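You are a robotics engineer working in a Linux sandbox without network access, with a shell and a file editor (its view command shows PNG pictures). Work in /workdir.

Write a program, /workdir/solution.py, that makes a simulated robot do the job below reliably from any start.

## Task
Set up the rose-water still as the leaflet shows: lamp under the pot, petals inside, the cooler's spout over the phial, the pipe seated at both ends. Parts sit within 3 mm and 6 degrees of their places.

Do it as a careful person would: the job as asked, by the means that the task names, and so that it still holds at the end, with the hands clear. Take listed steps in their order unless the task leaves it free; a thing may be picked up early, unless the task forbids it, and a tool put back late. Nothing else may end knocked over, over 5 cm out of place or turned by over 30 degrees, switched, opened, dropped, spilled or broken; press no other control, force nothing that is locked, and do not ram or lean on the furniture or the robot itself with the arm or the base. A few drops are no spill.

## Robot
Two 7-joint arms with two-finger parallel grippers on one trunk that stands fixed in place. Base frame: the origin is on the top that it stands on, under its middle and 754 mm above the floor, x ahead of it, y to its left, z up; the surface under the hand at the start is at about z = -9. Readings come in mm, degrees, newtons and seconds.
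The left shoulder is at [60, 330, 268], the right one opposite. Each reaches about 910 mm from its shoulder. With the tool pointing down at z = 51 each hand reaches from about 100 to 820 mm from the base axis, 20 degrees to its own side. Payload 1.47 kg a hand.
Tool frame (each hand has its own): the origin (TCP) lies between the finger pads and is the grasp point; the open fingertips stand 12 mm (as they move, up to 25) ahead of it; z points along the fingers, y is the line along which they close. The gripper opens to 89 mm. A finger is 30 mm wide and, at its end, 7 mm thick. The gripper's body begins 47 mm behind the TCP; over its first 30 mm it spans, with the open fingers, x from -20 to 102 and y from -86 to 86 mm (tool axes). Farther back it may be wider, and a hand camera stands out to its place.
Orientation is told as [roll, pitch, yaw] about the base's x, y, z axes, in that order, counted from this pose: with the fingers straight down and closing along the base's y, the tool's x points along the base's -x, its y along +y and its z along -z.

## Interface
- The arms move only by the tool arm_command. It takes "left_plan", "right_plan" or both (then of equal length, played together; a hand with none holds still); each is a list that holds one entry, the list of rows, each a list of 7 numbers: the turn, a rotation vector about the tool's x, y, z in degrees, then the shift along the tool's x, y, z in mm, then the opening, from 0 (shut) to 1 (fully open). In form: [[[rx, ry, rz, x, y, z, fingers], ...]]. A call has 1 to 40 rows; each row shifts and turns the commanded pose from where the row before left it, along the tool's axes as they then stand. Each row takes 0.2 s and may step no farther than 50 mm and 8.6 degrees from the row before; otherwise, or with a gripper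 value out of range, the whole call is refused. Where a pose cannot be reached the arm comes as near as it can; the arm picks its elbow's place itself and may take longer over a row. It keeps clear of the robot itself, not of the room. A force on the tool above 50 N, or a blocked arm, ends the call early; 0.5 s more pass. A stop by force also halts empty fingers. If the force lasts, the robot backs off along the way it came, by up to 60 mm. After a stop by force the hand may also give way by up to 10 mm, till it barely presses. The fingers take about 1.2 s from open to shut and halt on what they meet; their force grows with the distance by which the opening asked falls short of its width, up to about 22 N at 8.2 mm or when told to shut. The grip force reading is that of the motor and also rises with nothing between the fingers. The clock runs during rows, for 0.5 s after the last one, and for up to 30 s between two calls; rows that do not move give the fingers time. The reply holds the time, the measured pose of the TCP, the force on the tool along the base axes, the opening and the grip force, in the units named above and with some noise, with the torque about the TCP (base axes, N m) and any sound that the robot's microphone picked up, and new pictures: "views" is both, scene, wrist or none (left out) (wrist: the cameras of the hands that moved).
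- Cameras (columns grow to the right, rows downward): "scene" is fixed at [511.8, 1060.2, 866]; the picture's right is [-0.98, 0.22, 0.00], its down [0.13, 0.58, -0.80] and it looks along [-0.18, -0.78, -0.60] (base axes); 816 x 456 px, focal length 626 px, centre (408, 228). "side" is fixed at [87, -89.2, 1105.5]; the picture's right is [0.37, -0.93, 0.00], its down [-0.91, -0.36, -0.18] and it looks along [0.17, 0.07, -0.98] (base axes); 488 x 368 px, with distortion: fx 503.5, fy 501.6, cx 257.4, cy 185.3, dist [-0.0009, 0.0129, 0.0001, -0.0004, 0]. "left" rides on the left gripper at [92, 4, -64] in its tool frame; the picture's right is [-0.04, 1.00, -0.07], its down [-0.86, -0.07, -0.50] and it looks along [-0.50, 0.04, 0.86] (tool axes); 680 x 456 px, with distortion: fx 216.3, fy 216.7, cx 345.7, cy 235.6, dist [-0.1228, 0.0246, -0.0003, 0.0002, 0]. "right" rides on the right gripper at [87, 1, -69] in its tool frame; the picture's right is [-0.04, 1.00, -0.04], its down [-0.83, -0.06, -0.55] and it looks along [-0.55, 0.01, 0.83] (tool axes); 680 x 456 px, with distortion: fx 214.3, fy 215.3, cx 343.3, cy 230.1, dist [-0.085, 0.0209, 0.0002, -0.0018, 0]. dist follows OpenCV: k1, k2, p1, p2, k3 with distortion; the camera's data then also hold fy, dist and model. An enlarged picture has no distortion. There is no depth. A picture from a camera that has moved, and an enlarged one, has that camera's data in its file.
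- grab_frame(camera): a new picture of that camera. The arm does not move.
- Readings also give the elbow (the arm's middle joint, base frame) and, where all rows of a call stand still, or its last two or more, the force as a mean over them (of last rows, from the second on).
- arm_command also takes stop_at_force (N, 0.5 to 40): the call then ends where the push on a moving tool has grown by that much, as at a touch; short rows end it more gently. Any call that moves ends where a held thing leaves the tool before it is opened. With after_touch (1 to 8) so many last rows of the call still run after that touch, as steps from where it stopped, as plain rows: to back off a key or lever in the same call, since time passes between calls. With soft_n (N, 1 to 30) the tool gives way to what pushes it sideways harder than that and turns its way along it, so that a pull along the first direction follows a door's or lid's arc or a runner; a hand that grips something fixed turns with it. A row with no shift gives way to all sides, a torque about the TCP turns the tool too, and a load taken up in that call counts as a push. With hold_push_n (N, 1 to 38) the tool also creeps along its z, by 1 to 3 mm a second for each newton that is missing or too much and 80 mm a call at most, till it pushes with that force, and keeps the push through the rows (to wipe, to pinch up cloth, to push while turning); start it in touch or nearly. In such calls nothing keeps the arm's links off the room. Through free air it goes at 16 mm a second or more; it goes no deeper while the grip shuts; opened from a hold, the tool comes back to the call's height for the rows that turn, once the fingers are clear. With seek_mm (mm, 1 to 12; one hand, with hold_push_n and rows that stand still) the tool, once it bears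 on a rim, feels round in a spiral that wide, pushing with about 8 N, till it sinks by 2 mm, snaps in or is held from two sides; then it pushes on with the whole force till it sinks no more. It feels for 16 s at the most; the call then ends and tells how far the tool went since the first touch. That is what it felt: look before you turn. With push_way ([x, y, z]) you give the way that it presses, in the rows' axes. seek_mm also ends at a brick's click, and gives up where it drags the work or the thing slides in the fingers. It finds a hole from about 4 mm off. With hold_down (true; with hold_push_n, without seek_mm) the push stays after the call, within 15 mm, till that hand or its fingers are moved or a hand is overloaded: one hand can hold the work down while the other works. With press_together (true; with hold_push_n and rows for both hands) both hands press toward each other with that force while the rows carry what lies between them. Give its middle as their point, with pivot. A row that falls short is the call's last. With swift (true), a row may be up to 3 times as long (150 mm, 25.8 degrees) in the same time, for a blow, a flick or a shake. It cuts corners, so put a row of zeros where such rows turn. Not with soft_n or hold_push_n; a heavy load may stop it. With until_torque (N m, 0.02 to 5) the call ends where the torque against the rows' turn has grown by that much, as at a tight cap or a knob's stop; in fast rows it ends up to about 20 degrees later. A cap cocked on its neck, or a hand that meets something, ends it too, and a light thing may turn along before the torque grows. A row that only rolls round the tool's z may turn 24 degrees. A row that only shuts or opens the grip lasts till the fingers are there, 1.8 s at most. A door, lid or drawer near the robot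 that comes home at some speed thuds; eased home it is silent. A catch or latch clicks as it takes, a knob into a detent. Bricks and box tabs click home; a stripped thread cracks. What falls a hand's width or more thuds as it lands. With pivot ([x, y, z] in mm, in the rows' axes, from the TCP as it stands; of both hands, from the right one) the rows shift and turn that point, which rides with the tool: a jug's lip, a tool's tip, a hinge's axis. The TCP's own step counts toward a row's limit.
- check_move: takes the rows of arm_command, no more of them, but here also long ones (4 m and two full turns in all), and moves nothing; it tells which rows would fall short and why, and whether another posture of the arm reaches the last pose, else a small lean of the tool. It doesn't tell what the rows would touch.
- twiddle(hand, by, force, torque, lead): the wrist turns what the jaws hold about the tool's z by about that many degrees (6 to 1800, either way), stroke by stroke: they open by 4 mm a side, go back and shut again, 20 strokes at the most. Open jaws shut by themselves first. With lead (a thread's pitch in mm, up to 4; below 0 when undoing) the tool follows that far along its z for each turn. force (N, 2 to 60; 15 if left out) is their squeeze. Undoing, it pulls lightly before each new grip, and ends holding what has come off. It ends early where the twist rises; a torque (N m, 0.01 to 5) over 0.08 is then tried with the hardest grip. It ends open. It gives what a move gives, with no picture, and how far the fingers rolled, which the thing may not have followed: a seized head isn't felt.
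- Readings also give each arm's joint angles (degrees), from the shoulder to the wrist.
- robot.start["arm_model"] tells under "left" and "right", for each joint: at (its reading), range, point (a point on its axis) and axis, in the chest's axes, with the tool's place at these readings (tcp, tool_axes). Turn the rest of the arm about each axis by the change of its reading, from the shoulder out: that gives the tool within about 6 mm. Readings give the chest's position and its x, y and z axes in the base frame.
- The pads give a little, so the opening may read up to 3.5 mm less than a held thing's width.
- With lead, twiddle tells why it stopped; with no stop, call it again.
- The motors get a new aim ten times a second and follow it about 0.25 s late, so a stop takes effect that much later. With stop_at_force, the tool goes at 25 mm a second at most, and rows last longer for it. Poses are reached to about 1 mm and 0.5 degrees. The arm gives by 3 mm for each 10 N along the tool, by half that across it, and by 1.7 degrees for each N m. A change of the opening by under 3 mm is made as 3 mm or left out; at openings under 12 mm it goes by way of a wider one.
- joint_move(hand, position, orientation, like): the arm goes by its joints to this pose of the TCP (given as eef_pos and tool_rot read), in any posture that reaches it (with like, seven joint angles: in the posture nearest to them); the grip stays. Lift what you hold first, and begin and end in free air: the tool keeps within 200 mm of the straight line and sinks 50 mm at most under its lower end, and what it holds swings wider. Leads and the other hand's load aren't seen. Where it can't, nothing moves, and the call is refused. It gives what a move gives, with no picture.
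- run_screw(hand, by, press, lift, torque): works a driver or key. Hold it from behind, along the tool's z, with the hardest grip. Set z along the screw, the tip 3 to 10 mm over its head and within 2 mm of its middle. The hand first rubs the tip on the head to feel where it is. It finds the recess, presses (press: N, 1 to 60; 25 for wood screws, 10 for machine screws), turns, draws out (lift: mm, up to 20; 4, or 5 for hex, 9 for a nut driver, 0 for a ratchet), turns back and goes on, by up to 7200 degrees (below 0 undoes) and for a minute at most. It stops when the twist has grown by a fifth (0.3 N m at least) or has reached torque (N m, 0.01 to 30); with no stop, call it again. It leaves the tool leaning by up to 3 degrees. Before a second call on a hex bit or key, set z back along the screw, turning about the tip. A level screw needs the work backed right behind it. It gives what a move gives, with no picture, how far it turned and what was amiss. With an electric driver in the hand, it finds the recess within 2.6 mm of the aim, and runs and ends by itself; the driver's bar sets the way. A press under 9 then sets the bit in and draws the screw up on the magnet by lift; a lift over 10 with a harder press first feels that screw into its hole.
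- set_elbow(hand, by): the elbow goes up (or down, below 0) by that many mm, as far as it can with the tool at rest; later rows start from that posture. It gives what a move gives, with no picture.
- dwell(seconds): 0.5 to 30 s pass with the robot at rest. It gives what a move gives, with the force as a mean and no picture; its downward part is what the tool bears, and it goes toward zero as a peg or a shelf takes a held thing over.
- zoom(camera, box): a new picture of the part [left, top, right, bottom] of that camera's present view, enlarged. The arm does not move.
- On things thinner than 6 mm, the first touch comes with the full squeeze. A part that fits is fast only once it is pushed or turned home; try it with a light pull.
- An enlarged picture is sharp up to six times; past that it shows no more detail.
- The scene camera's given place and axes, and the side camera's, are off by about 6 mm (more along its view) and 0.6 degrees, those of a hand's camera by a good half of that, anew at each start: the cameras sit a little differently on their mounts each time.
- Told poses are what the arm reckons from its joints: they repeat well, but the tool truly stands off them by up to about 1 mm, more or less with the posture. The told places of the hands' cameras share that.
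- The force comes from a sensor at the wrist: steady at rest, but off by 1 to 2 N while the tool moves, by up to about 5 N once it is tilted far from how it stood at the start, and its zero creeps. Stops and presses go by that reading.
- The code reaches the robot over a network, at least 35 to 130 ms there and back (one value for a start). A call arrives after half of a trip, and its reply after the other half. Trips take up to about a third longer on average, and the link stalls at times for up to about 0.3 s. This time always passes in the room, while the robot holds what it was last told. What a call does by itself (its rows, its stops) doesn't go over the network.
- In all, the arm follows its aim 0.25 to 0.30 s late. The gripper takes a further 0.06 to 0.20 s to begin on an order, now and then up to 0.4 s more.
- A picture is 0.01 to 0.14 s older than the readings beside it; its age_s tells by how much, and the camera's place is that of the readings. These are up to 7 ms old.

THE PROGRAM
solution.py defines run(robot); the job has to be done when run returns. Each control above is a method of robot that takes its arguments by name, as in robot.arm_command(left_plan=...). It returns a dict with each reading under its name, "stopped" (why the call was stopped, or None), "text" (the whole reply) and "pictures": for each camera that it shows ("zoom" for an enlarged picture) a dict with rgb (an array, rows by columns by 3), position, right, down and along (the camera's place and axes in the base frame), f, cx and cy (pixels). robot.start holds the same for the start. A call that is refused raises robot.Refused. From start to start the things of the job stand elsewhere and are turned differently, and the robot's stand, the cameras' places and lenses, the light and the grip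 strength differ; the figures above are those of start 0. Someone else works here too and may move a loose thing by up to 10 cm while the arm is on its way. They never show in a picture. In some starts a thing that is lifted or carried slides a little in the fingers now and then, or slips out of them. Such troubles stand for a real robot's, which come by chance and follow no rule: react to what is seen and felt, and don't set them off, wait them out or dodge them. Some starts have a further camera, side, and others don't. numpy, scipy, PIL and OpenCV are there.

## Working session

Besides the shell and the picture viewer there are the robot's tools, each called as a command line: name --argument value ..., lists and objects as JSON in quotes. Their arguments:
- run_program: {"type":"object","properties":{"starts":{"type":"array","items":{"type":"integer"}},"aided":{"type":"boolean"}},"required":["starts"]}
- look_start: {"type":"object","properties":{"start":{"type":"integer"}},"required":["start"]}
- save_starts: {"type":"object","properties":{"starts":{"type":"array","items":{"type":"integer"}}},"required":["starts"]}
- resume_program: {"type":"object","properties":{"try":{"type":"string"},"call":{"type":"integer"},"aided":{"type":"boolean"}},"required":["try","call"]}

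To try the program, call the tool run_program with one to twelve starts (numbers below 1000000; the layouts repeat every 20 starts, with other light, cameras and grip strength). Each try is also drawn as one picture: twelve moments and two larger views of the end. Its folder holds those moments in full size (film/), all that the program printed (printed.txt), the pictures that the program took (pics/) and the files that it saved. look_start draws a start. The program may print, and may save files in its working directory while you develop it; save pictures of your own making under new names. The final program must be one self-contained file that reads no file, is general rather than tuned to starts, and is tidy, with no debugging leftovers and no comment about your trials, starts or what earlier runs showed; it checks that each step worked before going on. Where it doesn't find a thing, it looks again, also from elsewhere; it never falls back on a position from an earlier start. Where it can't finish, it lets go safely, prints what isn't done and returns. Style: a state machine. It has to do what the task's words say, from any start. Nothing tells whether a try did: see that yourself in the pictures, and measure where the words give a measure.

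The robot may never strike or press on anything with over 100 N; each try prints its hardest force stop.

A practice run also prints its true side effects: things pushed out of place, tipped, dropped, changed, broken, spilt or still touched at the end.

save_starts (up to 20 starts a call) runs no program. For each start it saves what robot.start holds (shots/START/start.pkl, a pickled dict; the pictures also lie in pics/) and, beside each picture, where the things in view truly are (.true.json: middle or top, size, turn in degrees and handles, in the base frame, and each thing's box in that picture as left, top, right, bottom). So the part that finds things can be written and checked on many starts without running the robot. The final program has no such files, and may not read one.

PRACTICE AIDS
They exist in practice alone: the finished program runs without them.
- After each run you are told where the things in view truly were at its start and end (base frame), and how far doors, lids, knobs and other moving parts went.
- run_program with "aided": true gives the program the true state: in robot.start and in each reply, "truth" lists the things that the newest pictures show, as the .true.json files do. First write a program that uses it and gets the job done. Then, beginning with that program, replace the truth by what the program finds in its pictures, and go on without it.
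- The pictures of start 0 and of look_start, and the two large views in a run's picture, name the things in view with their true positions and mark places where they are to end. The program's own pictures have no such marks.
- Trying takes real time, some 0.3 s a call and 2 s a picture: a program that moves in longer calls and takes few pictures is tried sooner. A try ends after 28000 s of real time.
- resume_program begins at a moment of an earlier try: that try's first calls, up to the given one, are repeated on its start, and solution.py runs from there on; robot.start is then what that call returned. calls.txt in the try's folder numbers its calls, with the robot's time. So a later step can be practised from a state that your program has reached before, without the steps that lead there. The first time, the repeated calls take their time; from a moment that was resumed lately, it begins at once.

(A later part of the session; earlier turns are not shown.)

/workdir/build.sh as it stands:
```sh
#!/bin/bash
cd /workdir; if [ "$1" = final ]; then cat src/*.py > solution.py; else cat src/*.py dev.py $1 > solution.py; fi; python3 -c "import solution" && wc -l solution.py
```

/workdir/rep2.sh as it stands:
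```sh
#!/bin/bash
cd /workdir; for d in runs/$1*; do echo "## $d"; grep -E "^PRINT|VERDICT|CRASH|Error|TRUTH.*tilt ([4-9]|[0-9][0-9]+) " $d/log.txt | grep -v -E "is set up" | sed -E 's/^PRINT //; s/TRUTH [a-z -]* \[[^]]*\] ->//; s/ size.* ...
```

```bash
cd /workdir && sed -n 251,601p src/h_job.py
```

```text
        for level in [-np.inf] + [z for z in [thing.points[:, 2].min()] if z > self.table + 25]:
            if best[1] < 0.8:
                found = self.find(name, views, thing.middle + 55 * spokes(8), CERTAIN, level)
                best = max(best, found, key=lambda pair: pair[1])
        thing, score = best
        if thing.kind.spout and score >= LIKELY:
            thing, shown = with_spout(thing, views, others)
            thing, score = refine(thing, views, others, (1, 1, 1, 1, 1, 2), 4) if shown >= LIKELY else (thing, 0)
        self.things[name] = thing
        if score < RECOGNISED:
            del self.things[name]
        return views

    def set_stand(self, pose):
        """Notes where the stand is, or that it is lost, along with the parts that are seated on it."""
        for name in self.built:
            self.things.pop(name, None)
            if pose:
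                self.things[name] = Thing(self.kinds[name], pose @ Pose(t=self.kinds[name].seat))

    def measure_stand(self, seen):
        """Finds the stand's exact pose, and with it the table's height and the size of the whole kit."""
        self.set_stand(Pose(rz(heading(seen.pose.R[:, 0])), seen.pose.t))
        stand, growth = self.things["stand"], 0.025 * (not self.placed)
        x, quality = match(stand, self.views_of(stand.points), self.others("stand"), (3, 3, 5, 0.1, 0.1, 1.5, growth), 12)
        if quality >= RECOGNISED:
            self.kinds = {name: kind.scaled(1 + x[6]) for name, kind in self.kinds.items()}
            self.table = nudged(stand, x).t[2]
        self.set_stand(nudged(stand, x) if quality >= RECOGNISED else None)

    def update(self, name, views, spread, reach):
        """Fits a known thing to new views; tells whether it is still there."""
        if name == "stand":
            spread = np.multiply(spread, (1, 1, 1, 0.1, 0.1, 0.5))
        thing, quality = refine(self.things[name], views, self.others(name), spread, reach, self.load)
        if quality >= LIKELY:
            self.things[name] = thing
        return quality >= LIKELY

    def look_around(self):
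        """A wide view, in which the loose things in plain sight have to be where they were."""
        view = self.arm.look()
        for name in self.waiting:
            thing, others = self.things[name], self.others(name)
            if norm(thing.middle - view.camera.t) < 450 and in_plain_view(thing, [view], others) > 0.8:
                if refine(thing, [view], others, (3, 3, 3, 4, 4, 4), 8)[1] < GLIMPSED:
                    del self.things[name]
        require(not self.missing, f"no longer where last seen: {', '.join(self.missing)}")
        return view

    def post_lookout(self, goal):
        """Brings the other hand to where it sees the seat broadside and leaves the way to the goal open."""
        lookout, room, seat, options = self.other_arm, self.room(), self.seat_of(self.name), []
        for way, distance in product(spokes(24), (330, 400)):
            tool = lookout.viewpoint(seat(20 * Z), way * distance, room.travel_height + 20, head_on=True)
            crowding = np.exp((300 - norm(np.linspace(self.arm.shoulder, seat.t, 9) - tool.t).min()) / 60)
            options.append((room.view_cost(lookout, tool) + 7 * (way @ seat.R[:, 0]) ** 2 + crowding + self.whim(), tool))
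        self.parked.discard(lookout)
        options.sort(key=lambda option: option[0])
        require(any(lookout.swing(tool) and self.arm.can_follow([goal]) for cost, tool in options if cost < np.inf),
                "the other hand gets no view")

    def lookout_view(self):
        """The other hand's view of the load in the holding hand's frame, lined up on the parts below."""
        carriers = [self.things[name] for name in self.kind.rests_on]
        view = self.other_arm.look(np.vstack([self.arm.tool(self.load.points)] + [c.points for c in carriers]))
        shifts, qualities = zip(*(match(c, [view], self.others(c.kind.name), (3, 3, 3), 10) for c in carriers))
        require(min(qualities) >= LIKELY, "the other hand does not make out the seat")
        return view.relative_to(self.arm.tool.shifted(np.mean(shifts, axis=0)[:3]))

    def look_at_load(self, over_seat=False):
        """Measures how the part sits in the hand, however far it has slid; tells whether that can be seen.

        A load that is seen edge-on takes the other hand's view too, which is to be had only over the seat.
        """
        require(self.holding, "it has left the hand")
        if self.edge_on and not over_seat:
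            return True
        kind, points = replace(self.kind, shape=self.kind.in_hand or self.kind.shape), self.load.points
        view = self.arm.look(self.arm.tool(points[points[:, 0] > 0] if self.edge_on else points))
        views = [view.relative_to(view.tool)] + ([self.lookout_view()] if self.edge_on else [])
        others = [Thing(thing.kind, view.tool.inv @ thing.pose) for thing in self.others()]
        best, best_quality = None, LIKELY
        for rank, (sag, spread, reach) in enumerate(SLIDES):
            slid = Thing(kind, self.load.pose.shifted(-sag * Z @ view.tool.R), (tip_reach(view.width) - 8) * Z)
            if self.edge_on:
                spread = (spread[0], 0.3, spread[2], max(spread[3], 1.5), spread[4], 0.3, 0.008)
            if rank < 2 or best_quality < 0.7:
                load, quality = refine(slid, views, others, spread, reach)
                if quality > best_quality + 0.03:
                    best, best_quality = load, quality
        self.load = best or self.load
        return best is not None

    def look_at_seat(self, radius=115):
        points = np.vstack([self.things[name].points for name in self.kind.rests_on])
        return self.arm.look(points[norm(points - self.seat_of(self.name).t) < radius])

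    def free_spots(self, view):
        """Bare, even places for the part in turn, the handiest first."""
        thing = self.things[self.name]
        spots = grid((200, -480), (WORK_DEPTH - 40, 480), 15) + (self.table + BOARD_THICKNESS / 2) * Z
        space = cKDTree(self.room(self.name).things[:, :2]).query(spots[:, :2])[0] - thing.radius
        disc = spots[:, None] + np.vstack([r * spokes(24) for r in np.linspace(8, 40, 4)])
        unevenness = sum(np.ptp(c[view.lookup(disc)], axis=1) for c in view.colours[:2])
        cost = (0.5 * norm(spots - thing.middle) + 0.6 * norm(spots - self.seat_of(self.name).t)
                - 2 * np.minimum(space, 70) - 0.5 * spots[:, 0] + 500 * unevenness)
        usable = (space > 20) & (unevenness < 0.25) & view.shows(disc.reshape(-1, 3)).reshape(len(spots), -1).all(1)
        chosen = []
        for spot in spots[usable][np.argsort(cost[usable])]:
            if len(chosen) < 4 and all(norm(spot - other) > 70 for other in chosen):
                chosen.append(spot)
        return chosen

    def plans(self):
        """Goals, arms, grasps and widths: first those that serve the seat, then those that lead somewhere handier."""
        thing, room, seat = self.things[self.name], self.room(self.name), self.seat_of(self.name)
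        handy = (place for place in self.resting_places if room.picks(self.arms, Thing(self.kind, place), seat))
        for goal in chain([seat], handy, self.resting_places):
            for arms in (self.arms, self.arms[:1], self.arms[1:]):
                picks = sorted(room.picks(arms, thing, goal), key=lambda pick: pick[0] + self.whim())
                if not picks and arms is self.arms:
                    break
                yield from ((goal, *pick[1:]) for pick in picks[:5])

    # ---- states

    def do_prepare(self):
        """Calibrates each hand's camera on its own fingers."""
        for arm in self.arms + self.arms:
            self.park(arm)
        for arm in self.arms:
            views = []
            for y, opening in ((60, 30), (200, 60), (340, FULL_OPENING)):
                spot = np.array([380 - 15 * self.setbacks, y * arm.side, 0])
                self.travel(arm, arm.viewpoint(spot, 0 * X, 360))
                arm.set_opening(opening)
                views.append(arm.look(arm.tool(pads_shape(arm.width).edges[:, :3])))
            mount, quality = fit_mount(arm.told_mount, views)
            require(quality >= RECOGNISED, f"the {arm.name} camera does not make out its fingers")
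            arm.mount = mount
        return State.SURVEY

    def do_survey(self):
        """Sweeps the table with the hand cameras for the missing things, from elsewhere each time."""
        (x, half), views = next(self.sweeps), []
        for arm, y in product(sorted(self.arms, key=lambda arm: arm is not self.arm), (130, 380)):
            middle = np.array([x, y * arm.side, self.table + 30])
            if self.travel(arm, arm.viewpoint(middle, 40 * X, max(360, self.room().travel_height))):
                views.append(arm.look(middle + grid(np.negative(half), half, 100)))
        area = np.vstack([table_top(views, self.table) + 30 * way for way in spokes(4)] + [grid(*WORK_AREA * (1, 0.6), 99)])
        for name in self.missing:
            thing, score = self.find(name, views, area, CERTAIN if self.setbacks else LIKELY, ruled_out=self.ruled_out[name])
            if score >= GLIMPSED and name == "stand":
                self.measure_stand(thing)
            elif score >= RECOGNISED:
                self.things[name] = thing
            elif score >= GLIMPSED:
                self.pin_down(thing)
            require("stand" in self.things, "cannot find the stand")
            self.ruled_out[name] = self.ruled_out[name][-2:] + [thing.middle] if thing and name in self.missing else []
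        if self.name in self.missing:
            self.pin_down(Thing(self.kind, self.seat_of(self.name)))
        require(not self.missing, f"cannot find: {', '.join(self.missing)}")
        return State.CHOOSE

    def do_choose(self):
        self.name = self.waiting[0] if self.waiting else "stand"
        if self.missing:
            return State.SURVEY
        return State.LOCATE if self.waiting else State.INSPECT

    def do_locate(self):
        """Measures the part in turn, which may be in its seat already."""
        views = self.pin_down(self.things[self.name])
        require(self.name in self.things, "it is no longer where it was")
        if self.seated(self.name, slack=6):
            for name in self.kind.rests_on:
                require(self.update(name, views, (2, 2, 2, 1, 1, 1), 8), f"the {name} is not where it was")
        if self.seated(self.name):
            self.placed.add(self.name)
            return State.CHOOSE
        require(self.kind.covered_by not in self.placed, f"it is out of place under the {self.kind.covered_by}")
        self.resting_places = resting_places(self.things[self.name], self.free_spots(self.look_around()), self.arms)
        return State.APPROACH

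    def do_approach(self):
        """Hovers over the grasp of the first plan that the arm can carry out."""
        thing = self.things[self.name]
        for goal, arm, self.grasp, self.width in self.plans():
            tool = thing.pose @ self.grasp
            lift = thing.points[:, 2].max() + 35 - lowest(gripper_boxes(self.width), tool)
            if self.travel(arm, tool.shifted(lift * way_out(tool))) and arm.can_follow([tool]):
                self.seat_tries = 0 if goal in self.resting_places else 2
                self.resting_places = sorted(self.resting_places, key=lambda place: place is not goal) + [thing.pose]
                return State.GRASP
        raise Setback("no hand can take it where it is")

    def do_grasp(self):
        """Closes in on the part with a fresh look before each stage, takes it and lifts it."""
        arm = self.arm
        arm.set_opening(self.width + 2 * GRASP_GAP)
        self.look_around()
        for step in (5, 2):
            thing = self.things[self.name]
            there = self.update(self.name, [arm.look(thing.points)], (2, 2, 1, 1, 1, 1.5), 8)
            tool = self.things[self.name].pose @ self.grasp
            require(there and norm(tool.t - thing.pose(self.grasp.t)) < 5, "it has moved")
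            lined_up = tool.shifted((arm.tool.t - tool.t) @ way_out(tool) * way_out(tool))
            if arm.follow([lined_up, tool], step=step, stop_at_force=6):
                require(norm(arm.tool.t - tool.t) < 5, "the fingers have met something on their way")
                arm.move([arm.tool.shifted(way_out(tool))])
        arm.set_opening(0)
        require(abs(arm.width - self.width) < 5, "the fingers missed it")
        self.note_taken()
        arm.move([arm.tool.shifted(25 * Z)], step=6)
        if not self.look_at_load() or norm(self.load.pose(self.grasp.t)) > 8:
            return State.PUT_DOWN
        return State.CARRY if self.seat_tries else State.SET_ASIDE

    def do_carry(self):
        """Brings the part over its seat, and measures the seat from beside it and from there."""
        arm, room, views = self.arm, self.room(), []
        self.seat_tries -= 1
        self.park(self.other_arm)
        for cost, tool in room.placings(arm, self.load, self.width, self.seat_of(self.name))[:8]:
            if any(arm.can_follow(route + [tool]) for route in room.routes(arm, self.load, tool)):
                break
        else:
            return State.SET_ASIDE
        for beside in vantages(tool, self.kind):
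            if room.crowding(arm, beside) < cost + 4 and self.carry_over(beside, ceiling=tool.t[2] + 150):
                views.append(self.look_at_seat())
        require(self.carry_over(tool), "the hand does not get over the seat")
        views.append(self.look_at_seat())
        for name in self.kind.rests_on:
            if not self.update(name, views, (1.5, 1.5, 1.5, 1, 1, 1), 6):
                self.seat_tries = 0
                raise Setback(f"the {name} is not where it was")
        if self.edge_on:
            self.post_lookout(tool)
        return State.SEAT

    def do_seat(self):
        """Lowers the part in stages and lets go; where it lands on the seat's rim, it tries a little to one side."""
        arm, seat = self.arm, self.seat_of(self.name)
        up, hover = seat.R[:, 2], self.kind.entry + 11

        def above(height, aside=(0, 0)):
            tool = tool_for(self.load.pose, seat, arm.tool.R if self.kind.round else None)
            return tool.shifted(height * up + rz(facing(tool))[:, :2] @ aside)

        def height():
            return (arm.tool(self.load.pose.t) - seat.t) @ up

        def look():
            require(self.look_at_load(over_seat=True), "cannot see how it sits in the hand")
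            require(norm(turn_vector(arm.tool.R.T @ above(0).R)) < 12, "it has turned in the hand")

        look()
        arm.move([above(max(height(), hover)), above(hover)], step=5, stop_at_force=5)
        for aside in np.roll(PECKS, self.edge_on, axis=1):
            look()
            if not self.edge_on:
                view = self.look_at_seat(90 if self.kind.flat else 60)
                for name in self.kind.rests_on:
                    self.update(name, [view], (0.6, 0.6, 0.2, 0, 0, 0), 3)
                seat = self.seat_of(self.name)
            for gap in (7, 3):
                arm.move([above(self.kind.entry + gap, aside)], step=2, stop_at_force=4)
            arm.follow([above(-7, aside)], step=1.5, stop_at_force=self.kind.push)
            require(self.holding, "it has left the hand")
            if height() < 2.2:
                require(height() > -5, "it has missed its seat")
                self.let_go()
                return State.CHECK
            arm.move([arm.tool.shifted(max(hover - height(), 0) * up)], step=4)
        raise Setback("it does not sink into its seat")

    def do_set_aside(self):
        """Carries the part over the first resting place that the hand gets to."""
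        for place in self.resting_places:
            for _, tool in self.room().placings(self.arm, self.load, self.width, place)[:6]:
                if self.carry_over(tool) and self.arm.can_follow([tool]):
                    return State.PUT_DOWN
        raise Setback("the hand does not get to a free place")

    def do_put_down(self):
        """Lowers the part straight down till it bears on something, and lets go."""
        arm = self.arm
        on_table = arm.tool.shifted((self.table - arm.tool(self.load.points)[:, 2].min()) * Z)
        if not arm.follow([on_table.shifted(20 * Z)], step=5, stop_at_force=5):
            arm.follow([on_table.shifted(-8 * Z)], step=1.5, stop_at_force=5)
        self.let_go()
        return State.INSPECT

    def do_check(self):
        """A look from where the hand has drawn back to; in doubt, or if its turn matters, it is located afresh."""
        thing = self.things[self.name]
        view = self.arm.look(np.vstack([thing.points, thing.middle + 60 * spokes(8)]))
        require(self.update(self.name, [view], (1.5, 1.5, 1.5, 2, 2, 2), 6) and self.seated(self.name),
                "it does not seem to sit in its place")
        if thing.kind.spout:
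            return State.LOCATE
        self.placed.add(self.name)
        return State.CHOOSE

    def do_inspect(self):
        """Looks over what is built so far, and takes off the list what is not in its place."""
        if "stand" in self.missing:
            return State.CHOOSE
        views = self.views_of(np.vstack([self.things[name].points for name in self.built]))
        in_sight = [name for name in self.built[1:] if in_plain_view(self.things[name], views, self.others(name)) > 0.5]
        found = [name for name in ["stand"] + in_sight if self.update(name, views, (2, 2, 2, 2, 2, 2), 8)]
        if "stand" not in found:
            self.set_stand(None)
            raise Setback("the stand is not where it was")
        for name in reversed(in_sight):
            if not (self.seated(name, slack=0.5) if name in found else self.kinds[name].covered_by in self.placed):
                self.placed.remove(name)
        return State.CHOOSE if self.waiting else State.FINISH

    def do_recover(self):
        """Lifts a part that is still held and tries again; otherwise frees the hand and looks at what happened."""
        arm = self.arm
        if self.holding:
            arm.move([arm.tool.shifted(np.clip(self.room().travel_height - arm.tool.t[2], 0, 25) * Z)], step=6)
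            return State.CARRY if self.look_at_load() and self.seat_tries else State.SET_ASIDE
        if self.load:
            fallen, seat = Thing(self.kind, arm.tool @ self.load.pose), self.seat_of(self.name)
            below = fallen.pose.shifted((self.table + BOARD_THICKNESS - fallen.points[:, 2].min()) * Z)
            self.note_left(seat if norm((below.t - seat.t)[:2]) < 30 else below)
        arm.set_opening(max(arm.opening, arm.width + 2 * RELEASE_GAP))
        self.rise(arm)
        return State.PREPARE if any(arm.mount is arm.told_mount for arm in self.arms) else State.INSPECT

    def do_finish(self):
        """Puts down what is still held, clears the hands and tells what is left undone."""
        for step in (self.do_set_aside, self.do_put_down):
            with suppress(*self.mishaps):
                if self.holding:
                    step()
        for arm in self.arms:
            with suppress(*self.mishaps):
                self.park(arm)
        print(f"Not done, not in place: {', '.join(self.waiting)}." if self.waiting else "The still is set up.")
        return State.DONE


def run(robot):
    Job(robot).run()
```

```bash
cd /workdir && ./build.sh && cat sub.py
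```

```text
1862 solution.py
def sub(f,a,b):
    f='/workdir/'+f if '/' in f or f=='dev.py' else __import__('glob').glob(f'/workdir/src/*_{f}.py')[0]
    s=open(f).read(); assert s.count(a)==1,(f,a,s.count(a)); open(f,'w').write(s.replace(a,b))
```

run_program --starts '[115,120,121,122,123,124,126,127,133,135,136,145]' --aided true

```text
start 115: the program ran to its end; ended at 523 s after 361 calls; force stops 0; side effects: none; picture: runs/026_start115/film.png
truly, at the start (base frame, mm): still stand middle [277.0, 94.0, 40.0], turned -14.0 degrees; spirit lamp middle [201.0, 363.0, 22.0], turned -128.0 degrees; blue phial middle [187.0, -422.0, 26.0], turned -176.0 degrees; copper still pot middle [388.0, 444.0, 53.0], turned -61.0 degrees; petal basket middle [244.0, 268.0, 35.0], turned 88.0 degrees; onion dome middle [297.0, 332.0, 36.0], turned 144.0 degrees; coil cooler middle [302.0, -186.0, 59.0], turned 84.0 degrees; swan-neck pipe middle [414.0, -261.0, 37.0], turned -85.0 degrees; still leaflet middle [570.0, 34.0, 126.0], turned -88.0 degrees; pipe board middle [329.0, -268.0, 13.0], turned -85.0 degrees; pot board middle [301.0, 339.0, -1.0], turned -87.0 degrees
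truly, at the end (base frame, mm): still stand middle [277.0, 94.0, 40.0], turned -14.0 degrees; spirit lamp middle [199.0, 115.0, 31.0], turned 128.0 degrees; blue phial middle [380.0, 68.0, 43.0], turned -161.0 degrees; copper still pot middle [199.0, 114.0, 102.0], turned -135.0 degrees; petal basket middle [198.0, 114.0, 139.0], turned 44.0 degrees; onion dome middle [199.0, 114.0, 173.0], turned 89.0 degrees; coil cooler middle [340.0, 78.0, 135.0], turned -14.0 degrees; swan-neck pipe middle [261.0, 98.0, 212.0], turned -14.0 degrees

start 120: the program ran to its end; ended at 586 s after 394 calls; force stops 0; side effects: none; picture: runs/026_start120/film.png
truly, at the start (base frame, mm): still stand middle [229.0, -32.0, 36.0], turned 23.0 degrees; spirit lamp middle [215.0, 384.0, 13.0], turned -113.0 degrees; blue phial middle [186.0, -383.0, 25.0], turned 62.0 degrees; copper still pot middle [430.0, 298.0, 48.0], turned 5.0 degrees; petal basket middle [299.0, 215.0, 30.0], turned -140.0 degrees; onion dome middle [373.0, 179.0, 31.0], turned -57.0 degrees; coil cooler middle [283.0, -237.0, 54.0], turned 145.0 degrees; swan-neck pipe middle [421.0, -333.0, 32.0], turned -91.0 degrees; still leaflet middle [618.0, -35.0, 114.0], turned -89.0 degrees; pipe board middle [336.0, -331.0, 8.0], turned -91.0 degrees; pot board middle [357.0, 254.0, -5.0], turned -93.0 degrees
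truly, at the end (base frame, mm): still stand middle [229.0, -32.0, 36.0], turned 23.0 degrees; spirit lamp middle [155.0, -63.0, 26.0], turned 134.0 degrees; blue phial middle [327.0, 10.0, 39.0], turned 119.0 degrees; copper still pot middle [155.0, -63.0, 97.0], turned -48.0 degrees; petal basket middle [155.0, -63.0, 134.0], turned -178.0 degrees; onion dome middle [156.0, -64.0, 167.0], turned -76.0 degrees; coil cooler middle [289.0, -7.0, 130.0], turned 21.0 degrees; swan-neck pipe middle [214.0, -38.0, 206.0], turned 23.0 degrees

start 121: the program ran to its end; ended at 557 s after 384 calls; force stops 0; side effects: none; picture: runs/026_start121/film.png
truly, at the start (base frame, mm): still stand middle [256.0, 149.0, 37.0], turned -4.0 degrees; spirit lamp middle [267.0, 550.0, 18.0], turned -4.0 degrees; blue phial middle [140.0, -208.0, 23.0], turned -67.0 degrees; copper still pot middle [406.0, 535.0, 50.0], turned 124.0 degrees; petal basket middle [258.0, 391.0, 31.0], turned -47.0 degrees; onion dome middle [366.0, 395.0, 32.0], turned 69.0 degrees; coil cooler middle [292.0, -96.0, 56.0], turned -9.0 degrees; swan-neck pipe middle [385.0, -119.0, 33.0], turned -90.0 degrees; pipe board middle [298.0, -120.0, 9.0], turned -90.0 degrees; pot board middle [346.0, 484.0, -5.0], turned -99.0 degrees; still leaflet middle [579.0, 155.0, 123.0], turned -96.0 degrees
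truly, at the end (base frame, mm): still stand middle [256.0, 149.0, 37.0], turned -4.0 degrees; spirit lamp middle [174.0, 156.0, 27.0], turned -97.0 degrees; blue phial middle [365.0, 141.0, 40.0], turned -132.0 degrees; copper still pot middle [173.0, 155.0, 100.0], turned 90.0 degrees; petal basket middle [174.0, 155.0, 138.0], turned -125.0 degrees; onion dome middle [174.0, 156.0, 172.0], turned 5.0 degrees; coil cooler middle [322.0, 145.0, 134.0], turned -5.0 degrees; swan-neck pipe middle [239.0, 151.0, 212.0], turned -4.0 degrees

start 122: the program ran to its end; ended at 542 s after 372 calls; force stops 0; side effects: none; picture: runs/026_start122/film.png
truly, at the start (base frame, mm): still stand middle [278.0, -35.0, 41.0], turned -174.0 degrees; spirit lamp middle [183.0, 429.0, 22.0], turned 109.0 degrees; blue phial middle [226.0, -277.0, 34.0], turned 113.0 degrees; copper still pot middle [308.0, 490.0, 49.0], turned 12.0 degrees; petal basket middle [234.0, 340.0, 35.0], turned 40.0 degrees; onion dome middle [322.0, 352.0, 36.0], turned -110.0 degrees; coil cooler middle [347.0, -149.0, 59.0], turned 106.0 degrees; swan-neck pipe middle [429.0, -221.0, 37.0], turned -87.0 degrees; still leaflet middle [583.0, 85.0, 119.0], turned -89.0 degrees; pipe board middle [345.0, -226.0, 13.0], turned -87.0 degrees; pot board middle [291.0, 351.0, 0.0], turned -86.0 degrees
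truly, at the end (base frame, mm): still stand middle [278.0, -35.0, 41.0], turned -174.0 degrees; spirit lamp middle [356.0, -26.0, 32.0], turned -5.0 degrees; blue phial middle [174.0, -46.0, 44.0], turned 135.0 degrees; copper still pot middle [357.0, -27.0, 102.0], turned -117.0 degrees; petal basket middle [356.0, -26.0, 139.0], turned -14.0 degrees; onion dome middle [357.0, -27.0, 171.0], turned -150.0 degrees; coil cooler middle [214.0, -41.0, 134.0], turned -175.0 degrees; swan-neck pipe middle [294.0, -33.0, 210.0], turned -174.0 degrees

start 123: the program ran to its end; ended at 561 s after 395 calls; force stops 0; side effects: none; picture: runs/026_start123/film.png
truly, at the start (base frame, mm): still stand middle [236.0, 65.0, 40.0], turned 166.0 degrees; spirit lamp middle [271.0, 514.0, 21.0], turned 85.0 degrees; blue phial middle [303.0, -276.0, 34.0], turned -158.0 degrees; copper still pot middle [379.0, 545.0, 50.0], turned -99.0 degrees; petal basket middle [293.0, 316.0, 35.0], turned -156.0 degrees; onion dome middle [342.0, 335.0, 36.0], turned -131.0 degrees; coil cooler middle [330.0, -179.0, 59.0], turned -65.0 degrees; swan-neck pipe middle [414.0, -182.0, 37.0], turned -84.0 degrees; still leaflet middle [587.0, 92.0, 121.0], turned -93.0 degrees; pipe board middle [327.0, -191.0, 12.0], turned -84.0 degrees; pot board middle [304.0, 420.0, -2.0], turned -91.0 degrees; small yellow t-shirt middle [567.0, 499.0, 26.0], its own corners (two of the hem, then the upper outer ends) [[646.0, 507.0, -5.0], [574.0, 495.0, -5.0], [514.0, 595.0, -5.0], [626.0, 424.0, -5.0]], the middle of its top edge [483.0, 518.0, -1.0], 20% lying open
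truly, at the end (base frame, mm): still stand middle [236.0, 65.0, 40.0], turned 166.0 degrees; spirit lamp middle [316.0, 46.0, 31.0], turned -37.0 degrees; blue phial middle [129.0, 91.0, 43.0], turned -171.0 degrees; copper still pot middle [316.0, 46.0, 104.0], turned 128.0 degrees; petal basket middle [316.0, 45.0, 142.0], turned 145.0 degrees; onion dome middle [317.0, 45.0, 176.0], turned 107.0 degrees; coil cooler middle [171.0, 81.0, 138.0], turned 166.0 degrees; swan-neck pipe middle [253.0, 60.0, 216.0], turned 166.0 degrees

start 124: the program ran to its end; ended at 576 s after 376 calls; force stops 0; side effects: none; picture: runs/026_start124/film.png
truly, at the start (base frame, mm): still stand middle [327.0, 74.0, 39.0], turned 161.0 degrees; spirit lamp middle [262.0, 478.0, 20.0], turned -94.0 degrees; blue phial middle [189.0, -321.0, 24.0], turned 85.0 degrees; copper still pot middle [451.0, 488.0, 51.0], turned -117.0 degrees; petal basket middle [314.0, 382.0, 33.0], turned 59.0 degrees; onion dome middle [340.0, 288.0, 34.0], turned -65.0 degrees; coil cooler middle [316.0, -150.0, 57.0], turned -171.0 degrees; swan-neck pipe middle [423.0, -211.0, 35.0], turned -88.0 degrees; pipe board middle [338.0, -213.0, 11.0], turned -88.0 degrees; still leaflet middle [617.0, 66.0, 125.0], turned -93.0 degrees; pot board middle [352.0, 389.0, -3.0], turned -91.0 degrees; small yellow t-shirt middle [622.0, 452.0, 25.0], its own corners (two of the hem, then the upper outer ends) [[702.0, 454.0, -5.0], [629.0, 448.0, -5.0], [577.0, 552.0, -6.0], [675.0, 373.0, -6.0]], the middle of its top edge [540.0, 477.0, -2.0], 20% lying open
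truly, at the end (base frame, mm): still stand middle [327.0, 74.0, 39.0], turned 161.0 degrees; spirit lamp middle [404.0, 49.0, 29.0], turned -172.0 degrees; blue phial middle [226.0, 109.0, 41.0], turned 82.0 degrees; copper still pot middle [404.0, 49.0, 101.0], turned 150.0 degrees; petal basket middle [404.0, 49.0, 138.0], turned -4.0 degrees; onion dome middle [403.0, 49.0, 171.0], turned -114.0 degrees; coil cooler middle [265.0, 96.0, 133.0], turned 161.0 degrees; swan-neck pipe middle [342.0, 70.0, 210.0], turned 161.0 degrees

start 126: the program ran to its end; ended at 613 s after 394 calls; force stops 0; side effects: none; picture: runs/026_start126/film.png
truly, at the start (base frame, mm): still stand middle [214.0, 130.0, 42.0], turned 89.0 degrees; spirit lamp middle [213.0, 504.0, 24.0], turned 81.0 degrees; blue phial middle [215.0, -335.0, 15.0], turned 180.0 degrees; copper still pot middle [372.0, 531.0, 55.0], turned 156.0 degrees; petal basket middle [210.0, 386.0, 37.0], turned 96.0 degrees; onion dome middle [303.0, 345.0, 38.0], turned 110.0 degrees; coil cooler middle [284.0, -96.0, 62.0], turned 157.0 degrees; swan-neck pipe middle [406.0, -160.0, 39.0], turned -83.0 degrees; still leaflet middle [588.0, 203.0, 121.0], turned -86.0 degrees; pipe board middle [319.0, -170.0, 14.0], turned -83.0 degrees; small yellow t-shirt middle [541.0, 519.0, 28.0], its own corners (two of the hem, then the upper outer ends) [[620.0, 529.0, -3.0], [548.0, 516.0, -3.0], [485.0, 614.0, -3.0], [601.0, 446.0, -3.0]], the middle of its top edge [456.0, 535.0, 1.0], 20% lying open; pot board middle [275.0, 436.0, 0.0], turned -79.0 degrees
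truly, at the end (base frame, mm): still stand middle [214.0, 130.0, 42.0], turned 89.0 degrees; spirit lamp middle [214.0, 46.0, 33.0], turned -40.0 degrees; blue phial middle [215.0, 239.0, 45.0], turned -148.0 degrees; copper still pot middle [214.0, 47.0, 106.0], turned 49.0 degrees; petal basket middle [213.0, 46.0, 144.0], turned 22.0 degrees; onion dome middle [213.0, 47.0, 178.0], turned 51.0 degrees; coil cooler middle [215.0, 197.0, 140.0], turned 89.0 degrees; swan-neck pipe middle [214.0, 113.0, 219.0], turned 89.0 degrees

start 127: the program ran to its end; ended at 550 s after 371 calls; force stops 0; side effects: none; picture: runs/026_start127/film.png
truly, at the start (base frame, mm): still stand middle [291.0, 122.0, 43.0], turned -143.0 degrees; spirit lamp middle [264.0, 516.0, 25.0], turned 141.0 degrees; blue phial middle [204.0, -261.0, 37.0], turned 165.0 degrees; copper still pot middle [415.0, 451.0, 56.0], turned 2.0 degrees; petal basket middle [216.0, 330.0, 38.0], turned 44.0 degrees; onion dome middle [264.0, 430.0, 39.0], turned 30.0 degrees; coil cooler middle [326.0, -130.0, 61.0], turned 65.0 degrees; swan-neck pipe middle [406.0, -190.0, 40.0], turned -92.0 degrees; pipe board middle [322.0, -187.0, 16.0], turned -92.0 degrees; still leaflet middle [586.0, 171.0, 123.0], turned -90.0 degrees; pot board middle [325.0, 421.0, 3.0], turned -92.0 degrees
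truly, at the end (base frame, mm): still stand middle [291.0, 122.0, 43.0], turned -143.0 degrees; spirit lamp middle [355.0, 169.0, 34.0], turned 88.0 degrees; blue phial middle [208.0, 59.0, 46.0], turned -154.0 degrees; copper still pot middle [355.0, 169.0, 104.0], turned -37.0 degrees; petal basket middle [355.0, 169.0, 141.0], turned 5.0 degrees; onion dome middle [354.0, 169.0, 174.0], turned -25.0 degrees; coil cooler middle [239.0, 83.0, 137.0], turned -144.0 degrees; swan-neck pipe middle [304.0, 131.0, 212.0], turned -143.0 degrees

start 133: the program ran to its end; ended at 611 s after 406 calls; force stops 0; side effects: none; picture: runs/026_start133/film.png
truly, at the start (base frame, mm): still stand middle [243.0, -17.0, 41.0], turned -118.0 degrees; spirit lamp middle [186.0, 346.0, 21.0], turned -32.0 degrees; blue phial middle [286.0, -433.0, 34.0], turned -60.0 degrees; copper still pot middle [325.0, 325.0, 53.0], turned -51.0 degrees; petal basket middle [212.0, 161.0, 30.0], turned -144.0 degrees; onion dome middle [300.0, 224.0, 35.0], turned -7.0 degrees; coil cooler middle [330.0, -249.0, 59.0], turned 37.0 degrees; swan-neck pipe middle [431.0, -307.0, 37.0], turned -79.0 degrees; still leaflet middle [591.0, 14.0, 127.0], turned -81.0 degrees; pipe board middle [347.0, -324.0, 12.0], turned -79.0 degrees; pot board middle [305.0, 290.0, -1.0], turned -88.0 degrees
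truly, at the end (base frame, mm): still stand middle [243.0, -17.0, 41.0], turned -118.0 degrees; spirit lamp middle [282.0, 55.0, 31.0], turned -121.0 degrees; blue phial middle [192.0, -112.0, 43.0], turned 32.0 degrees; copper still pot middle [281.0, 55.0, 103.0], turned -95.0 degrees; petal basket middle [280.0, 55.0, 140.0], turned -92.0 degrees; onion dome middle [281.0, 55.0, 174.0], turned -9.0 degrees; coil cooler middle [211.0, -75.0, 136.0], turned -119.0 degrees; swan-neck pipe middle [250.0, -2.0, 213.0], turned -118.0 degrees

start 135: the program ran to its end; ended at 626 s after 422 calls; force stops 0; side effects: none; picture: runs/026_start135/film.png
truly, at the start (base frame, mm): still stand middle [277.0, 94.0, 40.0], turned -14.0 degrees; spirit lamp middle [201.0, 363.0, 22.0], turned -128.0 degrees; blue phial middle [188.0, -422.0, 26.0], turned -176.0 degrees; copper still pot middle [388.0, 444.0, 53.0], turned -61.0 degrees; petal basket middle [244.0, 268.0, 35.0], turned 88.0 degrees; onion dome middle [297.0, 332.0, 36.0], turned 144.0 degrees; coil cooler middle [302.0, -186.0, 59.0], turned 84.0 degrees; swan-neck pipe middle [414.0, -261.0, 37.0], turned -85.0 degrees; still leaflet middle [570.0, 34.0, 126.0], turned -88.0 degrees; pipe board middle [329.0, -268.0, 13.0], turned -85.0 degrees; pot board middle [301.0, 340.0, -1.0], turned -87.0 degrees; small yellow t-shirt middle [557.0, 404.0, 27.0], its own corners (two of the hem, then the upper outer ends) [[636.0, 412.0, -3.0], [564.0, 401.0, -3.0], [504.0, 501.0, -4.0], [615.0, 330.0, -4.0]], the middle of its top edge [473.0, 423.0, 0.0], 20% lying open
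truly, at the end (base frame, mm): still stand middle [277.0, 94.0, 40.0], turned -14.0 degrees; spirit lamp middle [199.0, 115.0, 31.0], turned 127.0 degrees; blue phial middle [381.0, 69.0, 43.0], turned -147.0 degrees; copper still pot middle [199.0, 114.0, 102.0], turned -135.0 degrees; petal basket middle [200.0, 114.0, 139.0], turned 34.0 degrees; onion dome middle [199.0, 115.0, 173.0], turned 84.0 degrees; coil cooler middle [340.0, 78.0, 135.0], turned -15.0 degrees; swan-neck pipe middle [261.0, 99.0, 212.0], turned -14.0 degrees

start 136: the program ran to its end; ended at 551 s after 392 calls; force stops 0; side effects: none; picture: runs/026_start136/film.png
truly, at the start (base frame, mm): still stand middle [297.0, 35.0, 42.0], turned 4.0 degrees; spirit lamp middle [142.0, 424.0, 20.0], turned 158.0 degrees; blue phial middle [302.0, -337.0, 35.0], turned -31.0 degrees; copper still pot middle [321.0, 441.0, 54.0], turned 76.0 degrees; petal basket middle [273.0, 322.0, 36.0], turned -34.0 degrees; onion dome middle [344.0, 216.0, 37.0], turned -146.0 degrees; coil cooler middle [356.0, -172.0, 61.0], turned 45.0 degrees; swan-neck pipe middle [457.0, -272.0, 38.0], turned -80.0 degrees; pipe board middle [371.0, -287.0, 14.0], turned -80.0 degrees; still leaflet middle [596.0, 52.0, 119.0], turned -86.0 degrees; pot board middle [305.0, 326.0, 0.0], turned -85.0 degrees; small yellow t-shirt middle [556.0, 409.0, 28.0], its own corners (two of the hem, then the upper outer ends) [[635.0, 420.0, -2.0], [563.0, 406.0, -2.0], [499.0, 503.0, -3.0], [617.0, 337.0, -3.0]], the middle of its top edge [471.0, 425.0, 1.0], 20% lying open
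truly, at the end (base frame, mm): still stand middle [297.0, 35.0, 42.0], turned 4.0 degrees; spirit lamp middle [215.0, 28.0, 32.0], turned 124.0 degrees; blue phial middle [405.0, 42.0, 45.0], turned 3.0 degrees; copper still pot middle [215.0, 28.0, 105.0], turned -10.0 degrees; petal basket middle [215.0, 28.0, 142.0], turned -90.0 degrees; onion dome middle [215.0, 29.0, 176.0], turned 173.0 degrees; coil cooler middle [363.0, 40.0, 138.0], turned 5.0 degrees; swan-neck pipe middle [280.0, 34.0, 216.0], turned 4.0 degrees

start 145: the program ran to its end; ended at 733 s after 489 calls; force stops 0; side effects: none; picture: runs/026_start145/film.png
truly, at the start (base frame, mm): still stand middle [321.0, 4.0, 37.0], turned 156.0 degrees; spirit lamp middle [219.0, 417.0, 19.0], turned -142.0 degrees; blue phial middle [303.0, -307.0, 31.0], turned 60.0 degrees; copper still pot middle [440.0, 415.0, 50.0], turned 90.0 degrees; petal basket middle [246.0, 295.0, 32.0], turned -144.0 degrees; onion dome middle [362.0, 282.0, 33.0], turned -11.0 degrees; coil cooler middle [332.0, -204.0, 56.0], turned -26.0 degrees; swan-neck pipe middle [398.0, -238.0, 34.0], turned -98.0 degrees; still leaflet middle [613.0, 38.0, 116.0], turned -90.0 degrees; pipe board middle [314.0, -226.0, 10.0], turned -98.0 degrees; pot board middle [361.0, 378.0, -3.0], turned -96.0 degrees; small yellow t-shirt middle [622.0, 441.0, 25.0], its own corners (two of the hem, then the upper outer ends) [[701.0, 440.0, -6.0], [628.0, 437.0, -6.0], [579.0, 542.0, -6.0], [671.0, 360.0, -6.0]], the middle of its top edge [539.0, 469.0, -2.0], 20% lying open
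truly, at the end (base frame, mm): still stand middle [321.0, 4.0, 37.0], turned 156.0 degrees; spirit lamp middle [394.0, -30.0, 28.0], turned 148.0 degrees; blue phial middle [226.0, 47.0, 40.0], turned 41.0 degrees; copper still pot middle [394.0, -29.0, 99.0], turned 35.0 degrees; petal basket middle [394.0, -30.0, 135.0], turned 177.0 degrees; onion dome middle [394.0, -29.0, 168.0], turned -159.0 degrees; coil cooler middle [264.0, 30.0, 131.0], turned 155.0 degrees; swan-neck pipe middle [337.0, -3.0, 207.0], turned 156.0 degrees
```

```bash
cd /workdir && ./rep2.sh 026 14 130; cat runs/026_start145/printed.txt | head; ls runs/026_start145
```

```text
## runs/026_start115
VERDICT lamp:1.5/0 phial:0.7/0 pot:0.8/0 basket:1/0 dome:1.9/0 cooler:0.7/0 pipe:1/0 OK t=522.9
## runs/026_start120
VERDICT lamp:0.3/0 phial:1.2/0 pot:0.3/1 basket:0.2/1 dome:1.5/1 cooler:0.2/2 pipe:0.6/0 OK t=585.7
## runs/026_start121
pipe: it does not seem to sit in its place
VERDICT lamp:1.1/0 phial:0.9/0 pot:0.9/1 basket:0.7/1 dome:1.6/1 cooler:1.1/1 pipe:0.9/1 OK t=556.6
## runs/026_start122
VERDICT lamp:1.9/0 phial:1/0 pot:0.6/1 basket:1.8/1 dome:0.6/1 cooler:0.7/1 pipe:0.5/0 OK t=542.1
## runs/026_start123
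dome: the move was stopped in row 6 (left hand): the held thing left the tool; the commanded pose is now the measured one
VERDICT lamp:1.5/0 phial:1.3/0 pot:1.3/0 basket:1.6/0 dome:1.6/0 cooler:1.2/1 pipe:1.2/1 OK t=561.2
## runs/026_start124
VERDICT lamp:0.8/0 phial:1.2/0 pot:0.9/1 basket:0.8/1 dome:1.2/1 cooler:1.4/0 pipe:1.7/0 OK t=576
## runs/026_start126
VERDICT lamp:1.7/0 phial:0.7/0 pot:1.2/1 basket:1.4/1 dome:1.3/1 cooler:1.2/1 pipe:1.2/1 OK t=613.2
## runs/026_start127
VERDICT lamp:1/0 phial:1.4/0 pot:0.8/0 basket:1.2/0 dome:2/0 cooler:1.3/1 pipe:0.9/0 OK t=550.4
## runs/026_start133
dome: the move was stopped in row 6 (left hand): the held thing left the tool; the commanded pose is now the measured one
VERDICT lamp:0.6/0 phial:0.8/0 pot:0.7/1 basket:1.6/1 dome:1.2/1 cooler:1/1 pipe:1/1 OK t=610.4
## runs/026_start135
basket: it has moved
basket: it is no longer where it was
VERDICT lamp:1.7/0 phial:1.3/0 pot:0.9/0 basket:1.5/0 dome:2.4/0 cooler:0.7/1 pipe:1.4/0 OK t=625.8
## runs/026_start136
lamp: it has moved
VERDICT lamp:0.8/0 phial:1.3/0 pot:1/1 basket:0.8/1 dome:0.6/1 cooler:0/1 pipe:0.3/1 OK t=551
## runs/026_start145
dome: the move was stopped in row 11 (left hand): the held thing left the tool; the commanded pose is now the measured one
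   [510, 259, 16] yaw 159 tilt 110
dome: it is no longer where it was
dome: the fingers have met something on their way
VERDICT lamp:1.2/0 phial:1.3/0 pot:1.4/0 basket:1.1/0 dome:1.3/0 cooler:1.9/0 pipe:1.3/1 OK t=732.9
calls.txt
film
film.png
fits.pkl
log.txt
pics
printed.txt
solution.py
```

View /workdir/runs/026_start145/film.png

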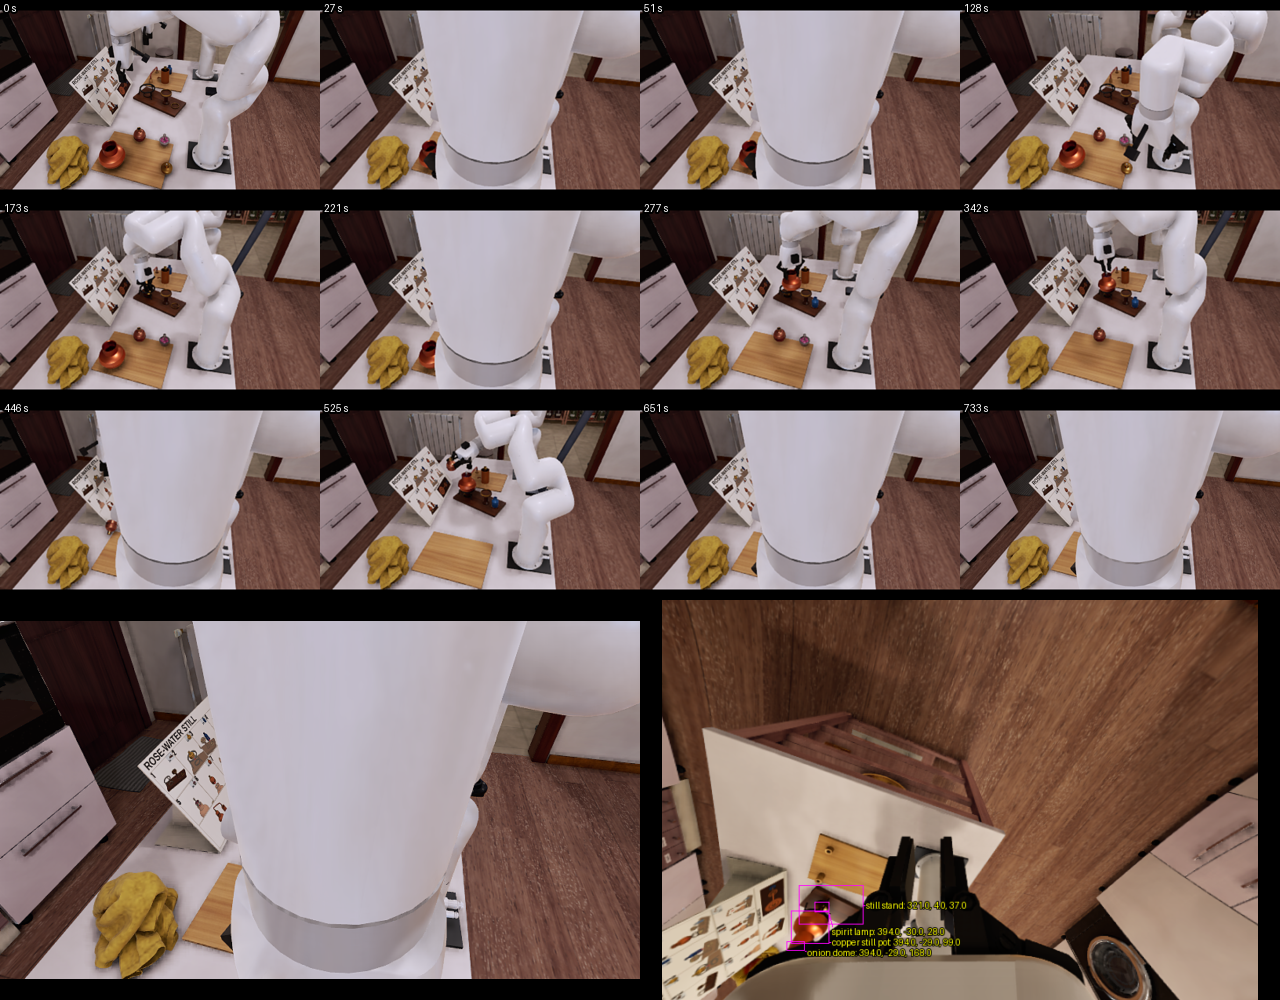

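```bash
cd /workdir && grep -H -E "left the tool|left the hand" runs/0{20,24,25,26}*/log.txt | grep PRINT | sed -E 's/runs\///; s/\/log.txt:PRINT//; s/the move was stopped//; s/; the commanded.*//' ; for s in 123 133 145; do echo "#### $s"; grep -n -B9 -m1 "PRINT dome: the move" runs/026_start$s/log.txt | cut -c1-170; done
```

```text
020_start70 dome:  in row 8 (left hand): the held thing left the tool
020_start78 pipe:  in row 7 (right hand): the held thing left the tool
024_start101 lamp:  in row 5 (left hand): the held thing left the tool
024_start108 lamp:  in row 6 (left hand): the held thing left the tool
024_start111 basket:  in row 9 (left hand): the held thing left the tool
025_start113 phial:  in row 9 (right hand): the held thing left the tool
026_start123 dome:  in row 6 (left hand): the held thing left the tool
026_start133 dome:  in row 6 (left hand): the held thing left the tool
026_start145 dome:  in row 11 (left hand): the held thing left the tool
#### 123
232-== GRASP dome t=356.0 real=724
233-  follow l 2 -> [342.3 333.4 126.2] err [ 0.11  0.11 -0.06] 0.1d w 33.2 F [ 0.1  0.4 -0.2] 
234-  fit#82 dome 1 q 0.80 dx [-1.36  1.11 -0.63  0.3   0.06  0.02]  at [340.4  334.34  -0.58] tilt 0.4 
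235-  fit#83 dome 1 q 0.93 dx [-0.77  1.2   0.37 -0.06 -0.26  0.  ]  at [341.18 334.22   0.42] tilt 0.1 
236-  follow l 2 -> [341.7 334.3  79.6] err [ 0.54 -0.12  0.56] 0.3d w 33.2 F [ 0.2 -0.3  0. ] 
237-  fit#84 dome 1 q 0.96 dx [ 0.24  0.2   0.16  0.04 -0.06  0.  ]  at [341.45 334.45   0.57] tilt 0.1 
238-  follow l 2 -> [341.8 334.3  79.8] err [ 0.45 -0.29  0.6 ] 0.3d w 33.2 F [ 0.1 -0.3  0. ] 
239-  follow l 2 -> [341.7 334.3  79.7] err [ 0.19 -0.19  0.29] 0.3d w 17.2 F [ 0.  -0.1  0.2] 
240-  follow l 1 -> [341.4 334.6 104.7] err [-0.3  0.3  0. ] 0.0d w 0.0 F [0.2 0.1 0. ] stopped in row 6 (left hand): the held thing left the tool; the commanded pose is 
241:PRINT dome: the move was stopped in row 6 (left hand): the held thing left the tool; the commanded pose is now the measured one
#### 133
243-== GRASP dome t=394.2 real=822
244-  follow l 2 -> [298.8 224.  125.5] err [-0.3  -0.25  0.19] 0.1d w 33.2 F [-0.6  0.   0.8] 
245-  fit#85 dome 1 q 0.78 dx [-0.97  0.54 -0.89  0.25  0.22  0.  ]  at [298.41 225.38  -1.1 ] tilt 0.4 
246-  fit#86 dome 1 q 0.97 dx [-0.44  0.27  0.13  0.05 -0.   -0.  ]  at [299.06 224.99  -0.07] tilt 0.2 
247-  follow l 2 -> [298.2 224.5  77.8] err [-0.6  -0.29 -0.01] 0.2d w 33.2 F [-0.6  0.   0.7] 
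248-  fit#87 dome 1 q 0.96 dx [-0.4  -0.15  0.6  -0.02 -0.09 -0.  ]  at [298.71 224.83   0.53] tilt 0.3 
249-  follow l 2 -> [298.2 224.5  77.9] err [-0.13 -0.15 -0.5 ] 0.3d w 33.2 F [-0.7 -0.2  0.5] 
250-  follow l 2 -> [298.3 224.4  78.2] err [ 0.02 -0.2  -0.03] 0.2d w 17.1 F [-0.5 -0.7  1.9] 
251-  follow l 1 -> [298.9 224.4 103.4] err [0.6 0.  0.2] 0.1d w 0.0 F [-0.3 -0.4  0.3] stopped in row 6 (left hand): the held thing left the tool; the commanded pose is 
252:PRINT dome: the move was stopped in row 6 (left hand): the held thing left the tool; the commanded pose is now the measured one
#### 145
229-  follow l 2 -> [360.4 282.7  75.1] err [-0.34  0.15 -0.19] 0.3d w 32.6 F [ 0.  -0.3  0.2] 
230-  fit#79 dome 1 q 0.96 dx [ 0.03 -0.42  0.26 -0.06 -0.07 -0.  ]  at [360.72 282.32  -1.  ] tilt 0.1 
231-  follow l 2 -> [360.4 282.8  75.2] err [-0.31  0.63 -0.34] 0.4d w 32.6 F [ 0.3 -0.4  0. ] 
232-  follow l 2 -> [360.9 282.8  75.8] err [0.3  0.41 0.38] 0.2d w 16.0 F [ 0.9 -0.1  2. ] 
233-  follow l 1 -> [360.4 283.3 100.6] err [-0.5  0.5 -0.2] 0.0d w 16.0 F [ 0.1 -0.2 -0.8] 
234-  fit#80 dome 1 q 0.94 dx [ 0.47 -0.46 -0.02  0.15 -0.17 -0.02]  at [ 0.5  -0.24 76.79] tilt 179.6 
235-  fit#81 dome 1 q 0.96 dx [ 0.53 -0.46 -0.06  0.15 -0.23 -0.  ]  at [ 0.5  -0.25 76.74] tilt 179.6 
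236-== CARRY dome t=367.2 real=780
237-  follow l 24 -> [379.  201.2 114.4] err [  36.95  188.16 -124.2 ] 16.6d w 0.0 F [-0.2 -0.2 -0.1] stopped in row 11 (left hand): the held thing left the tool; the com
238:PRINT dome: the move was stopped in row 11 (left hand): the held thing left the tool; the commanded pose is now the measured one
```

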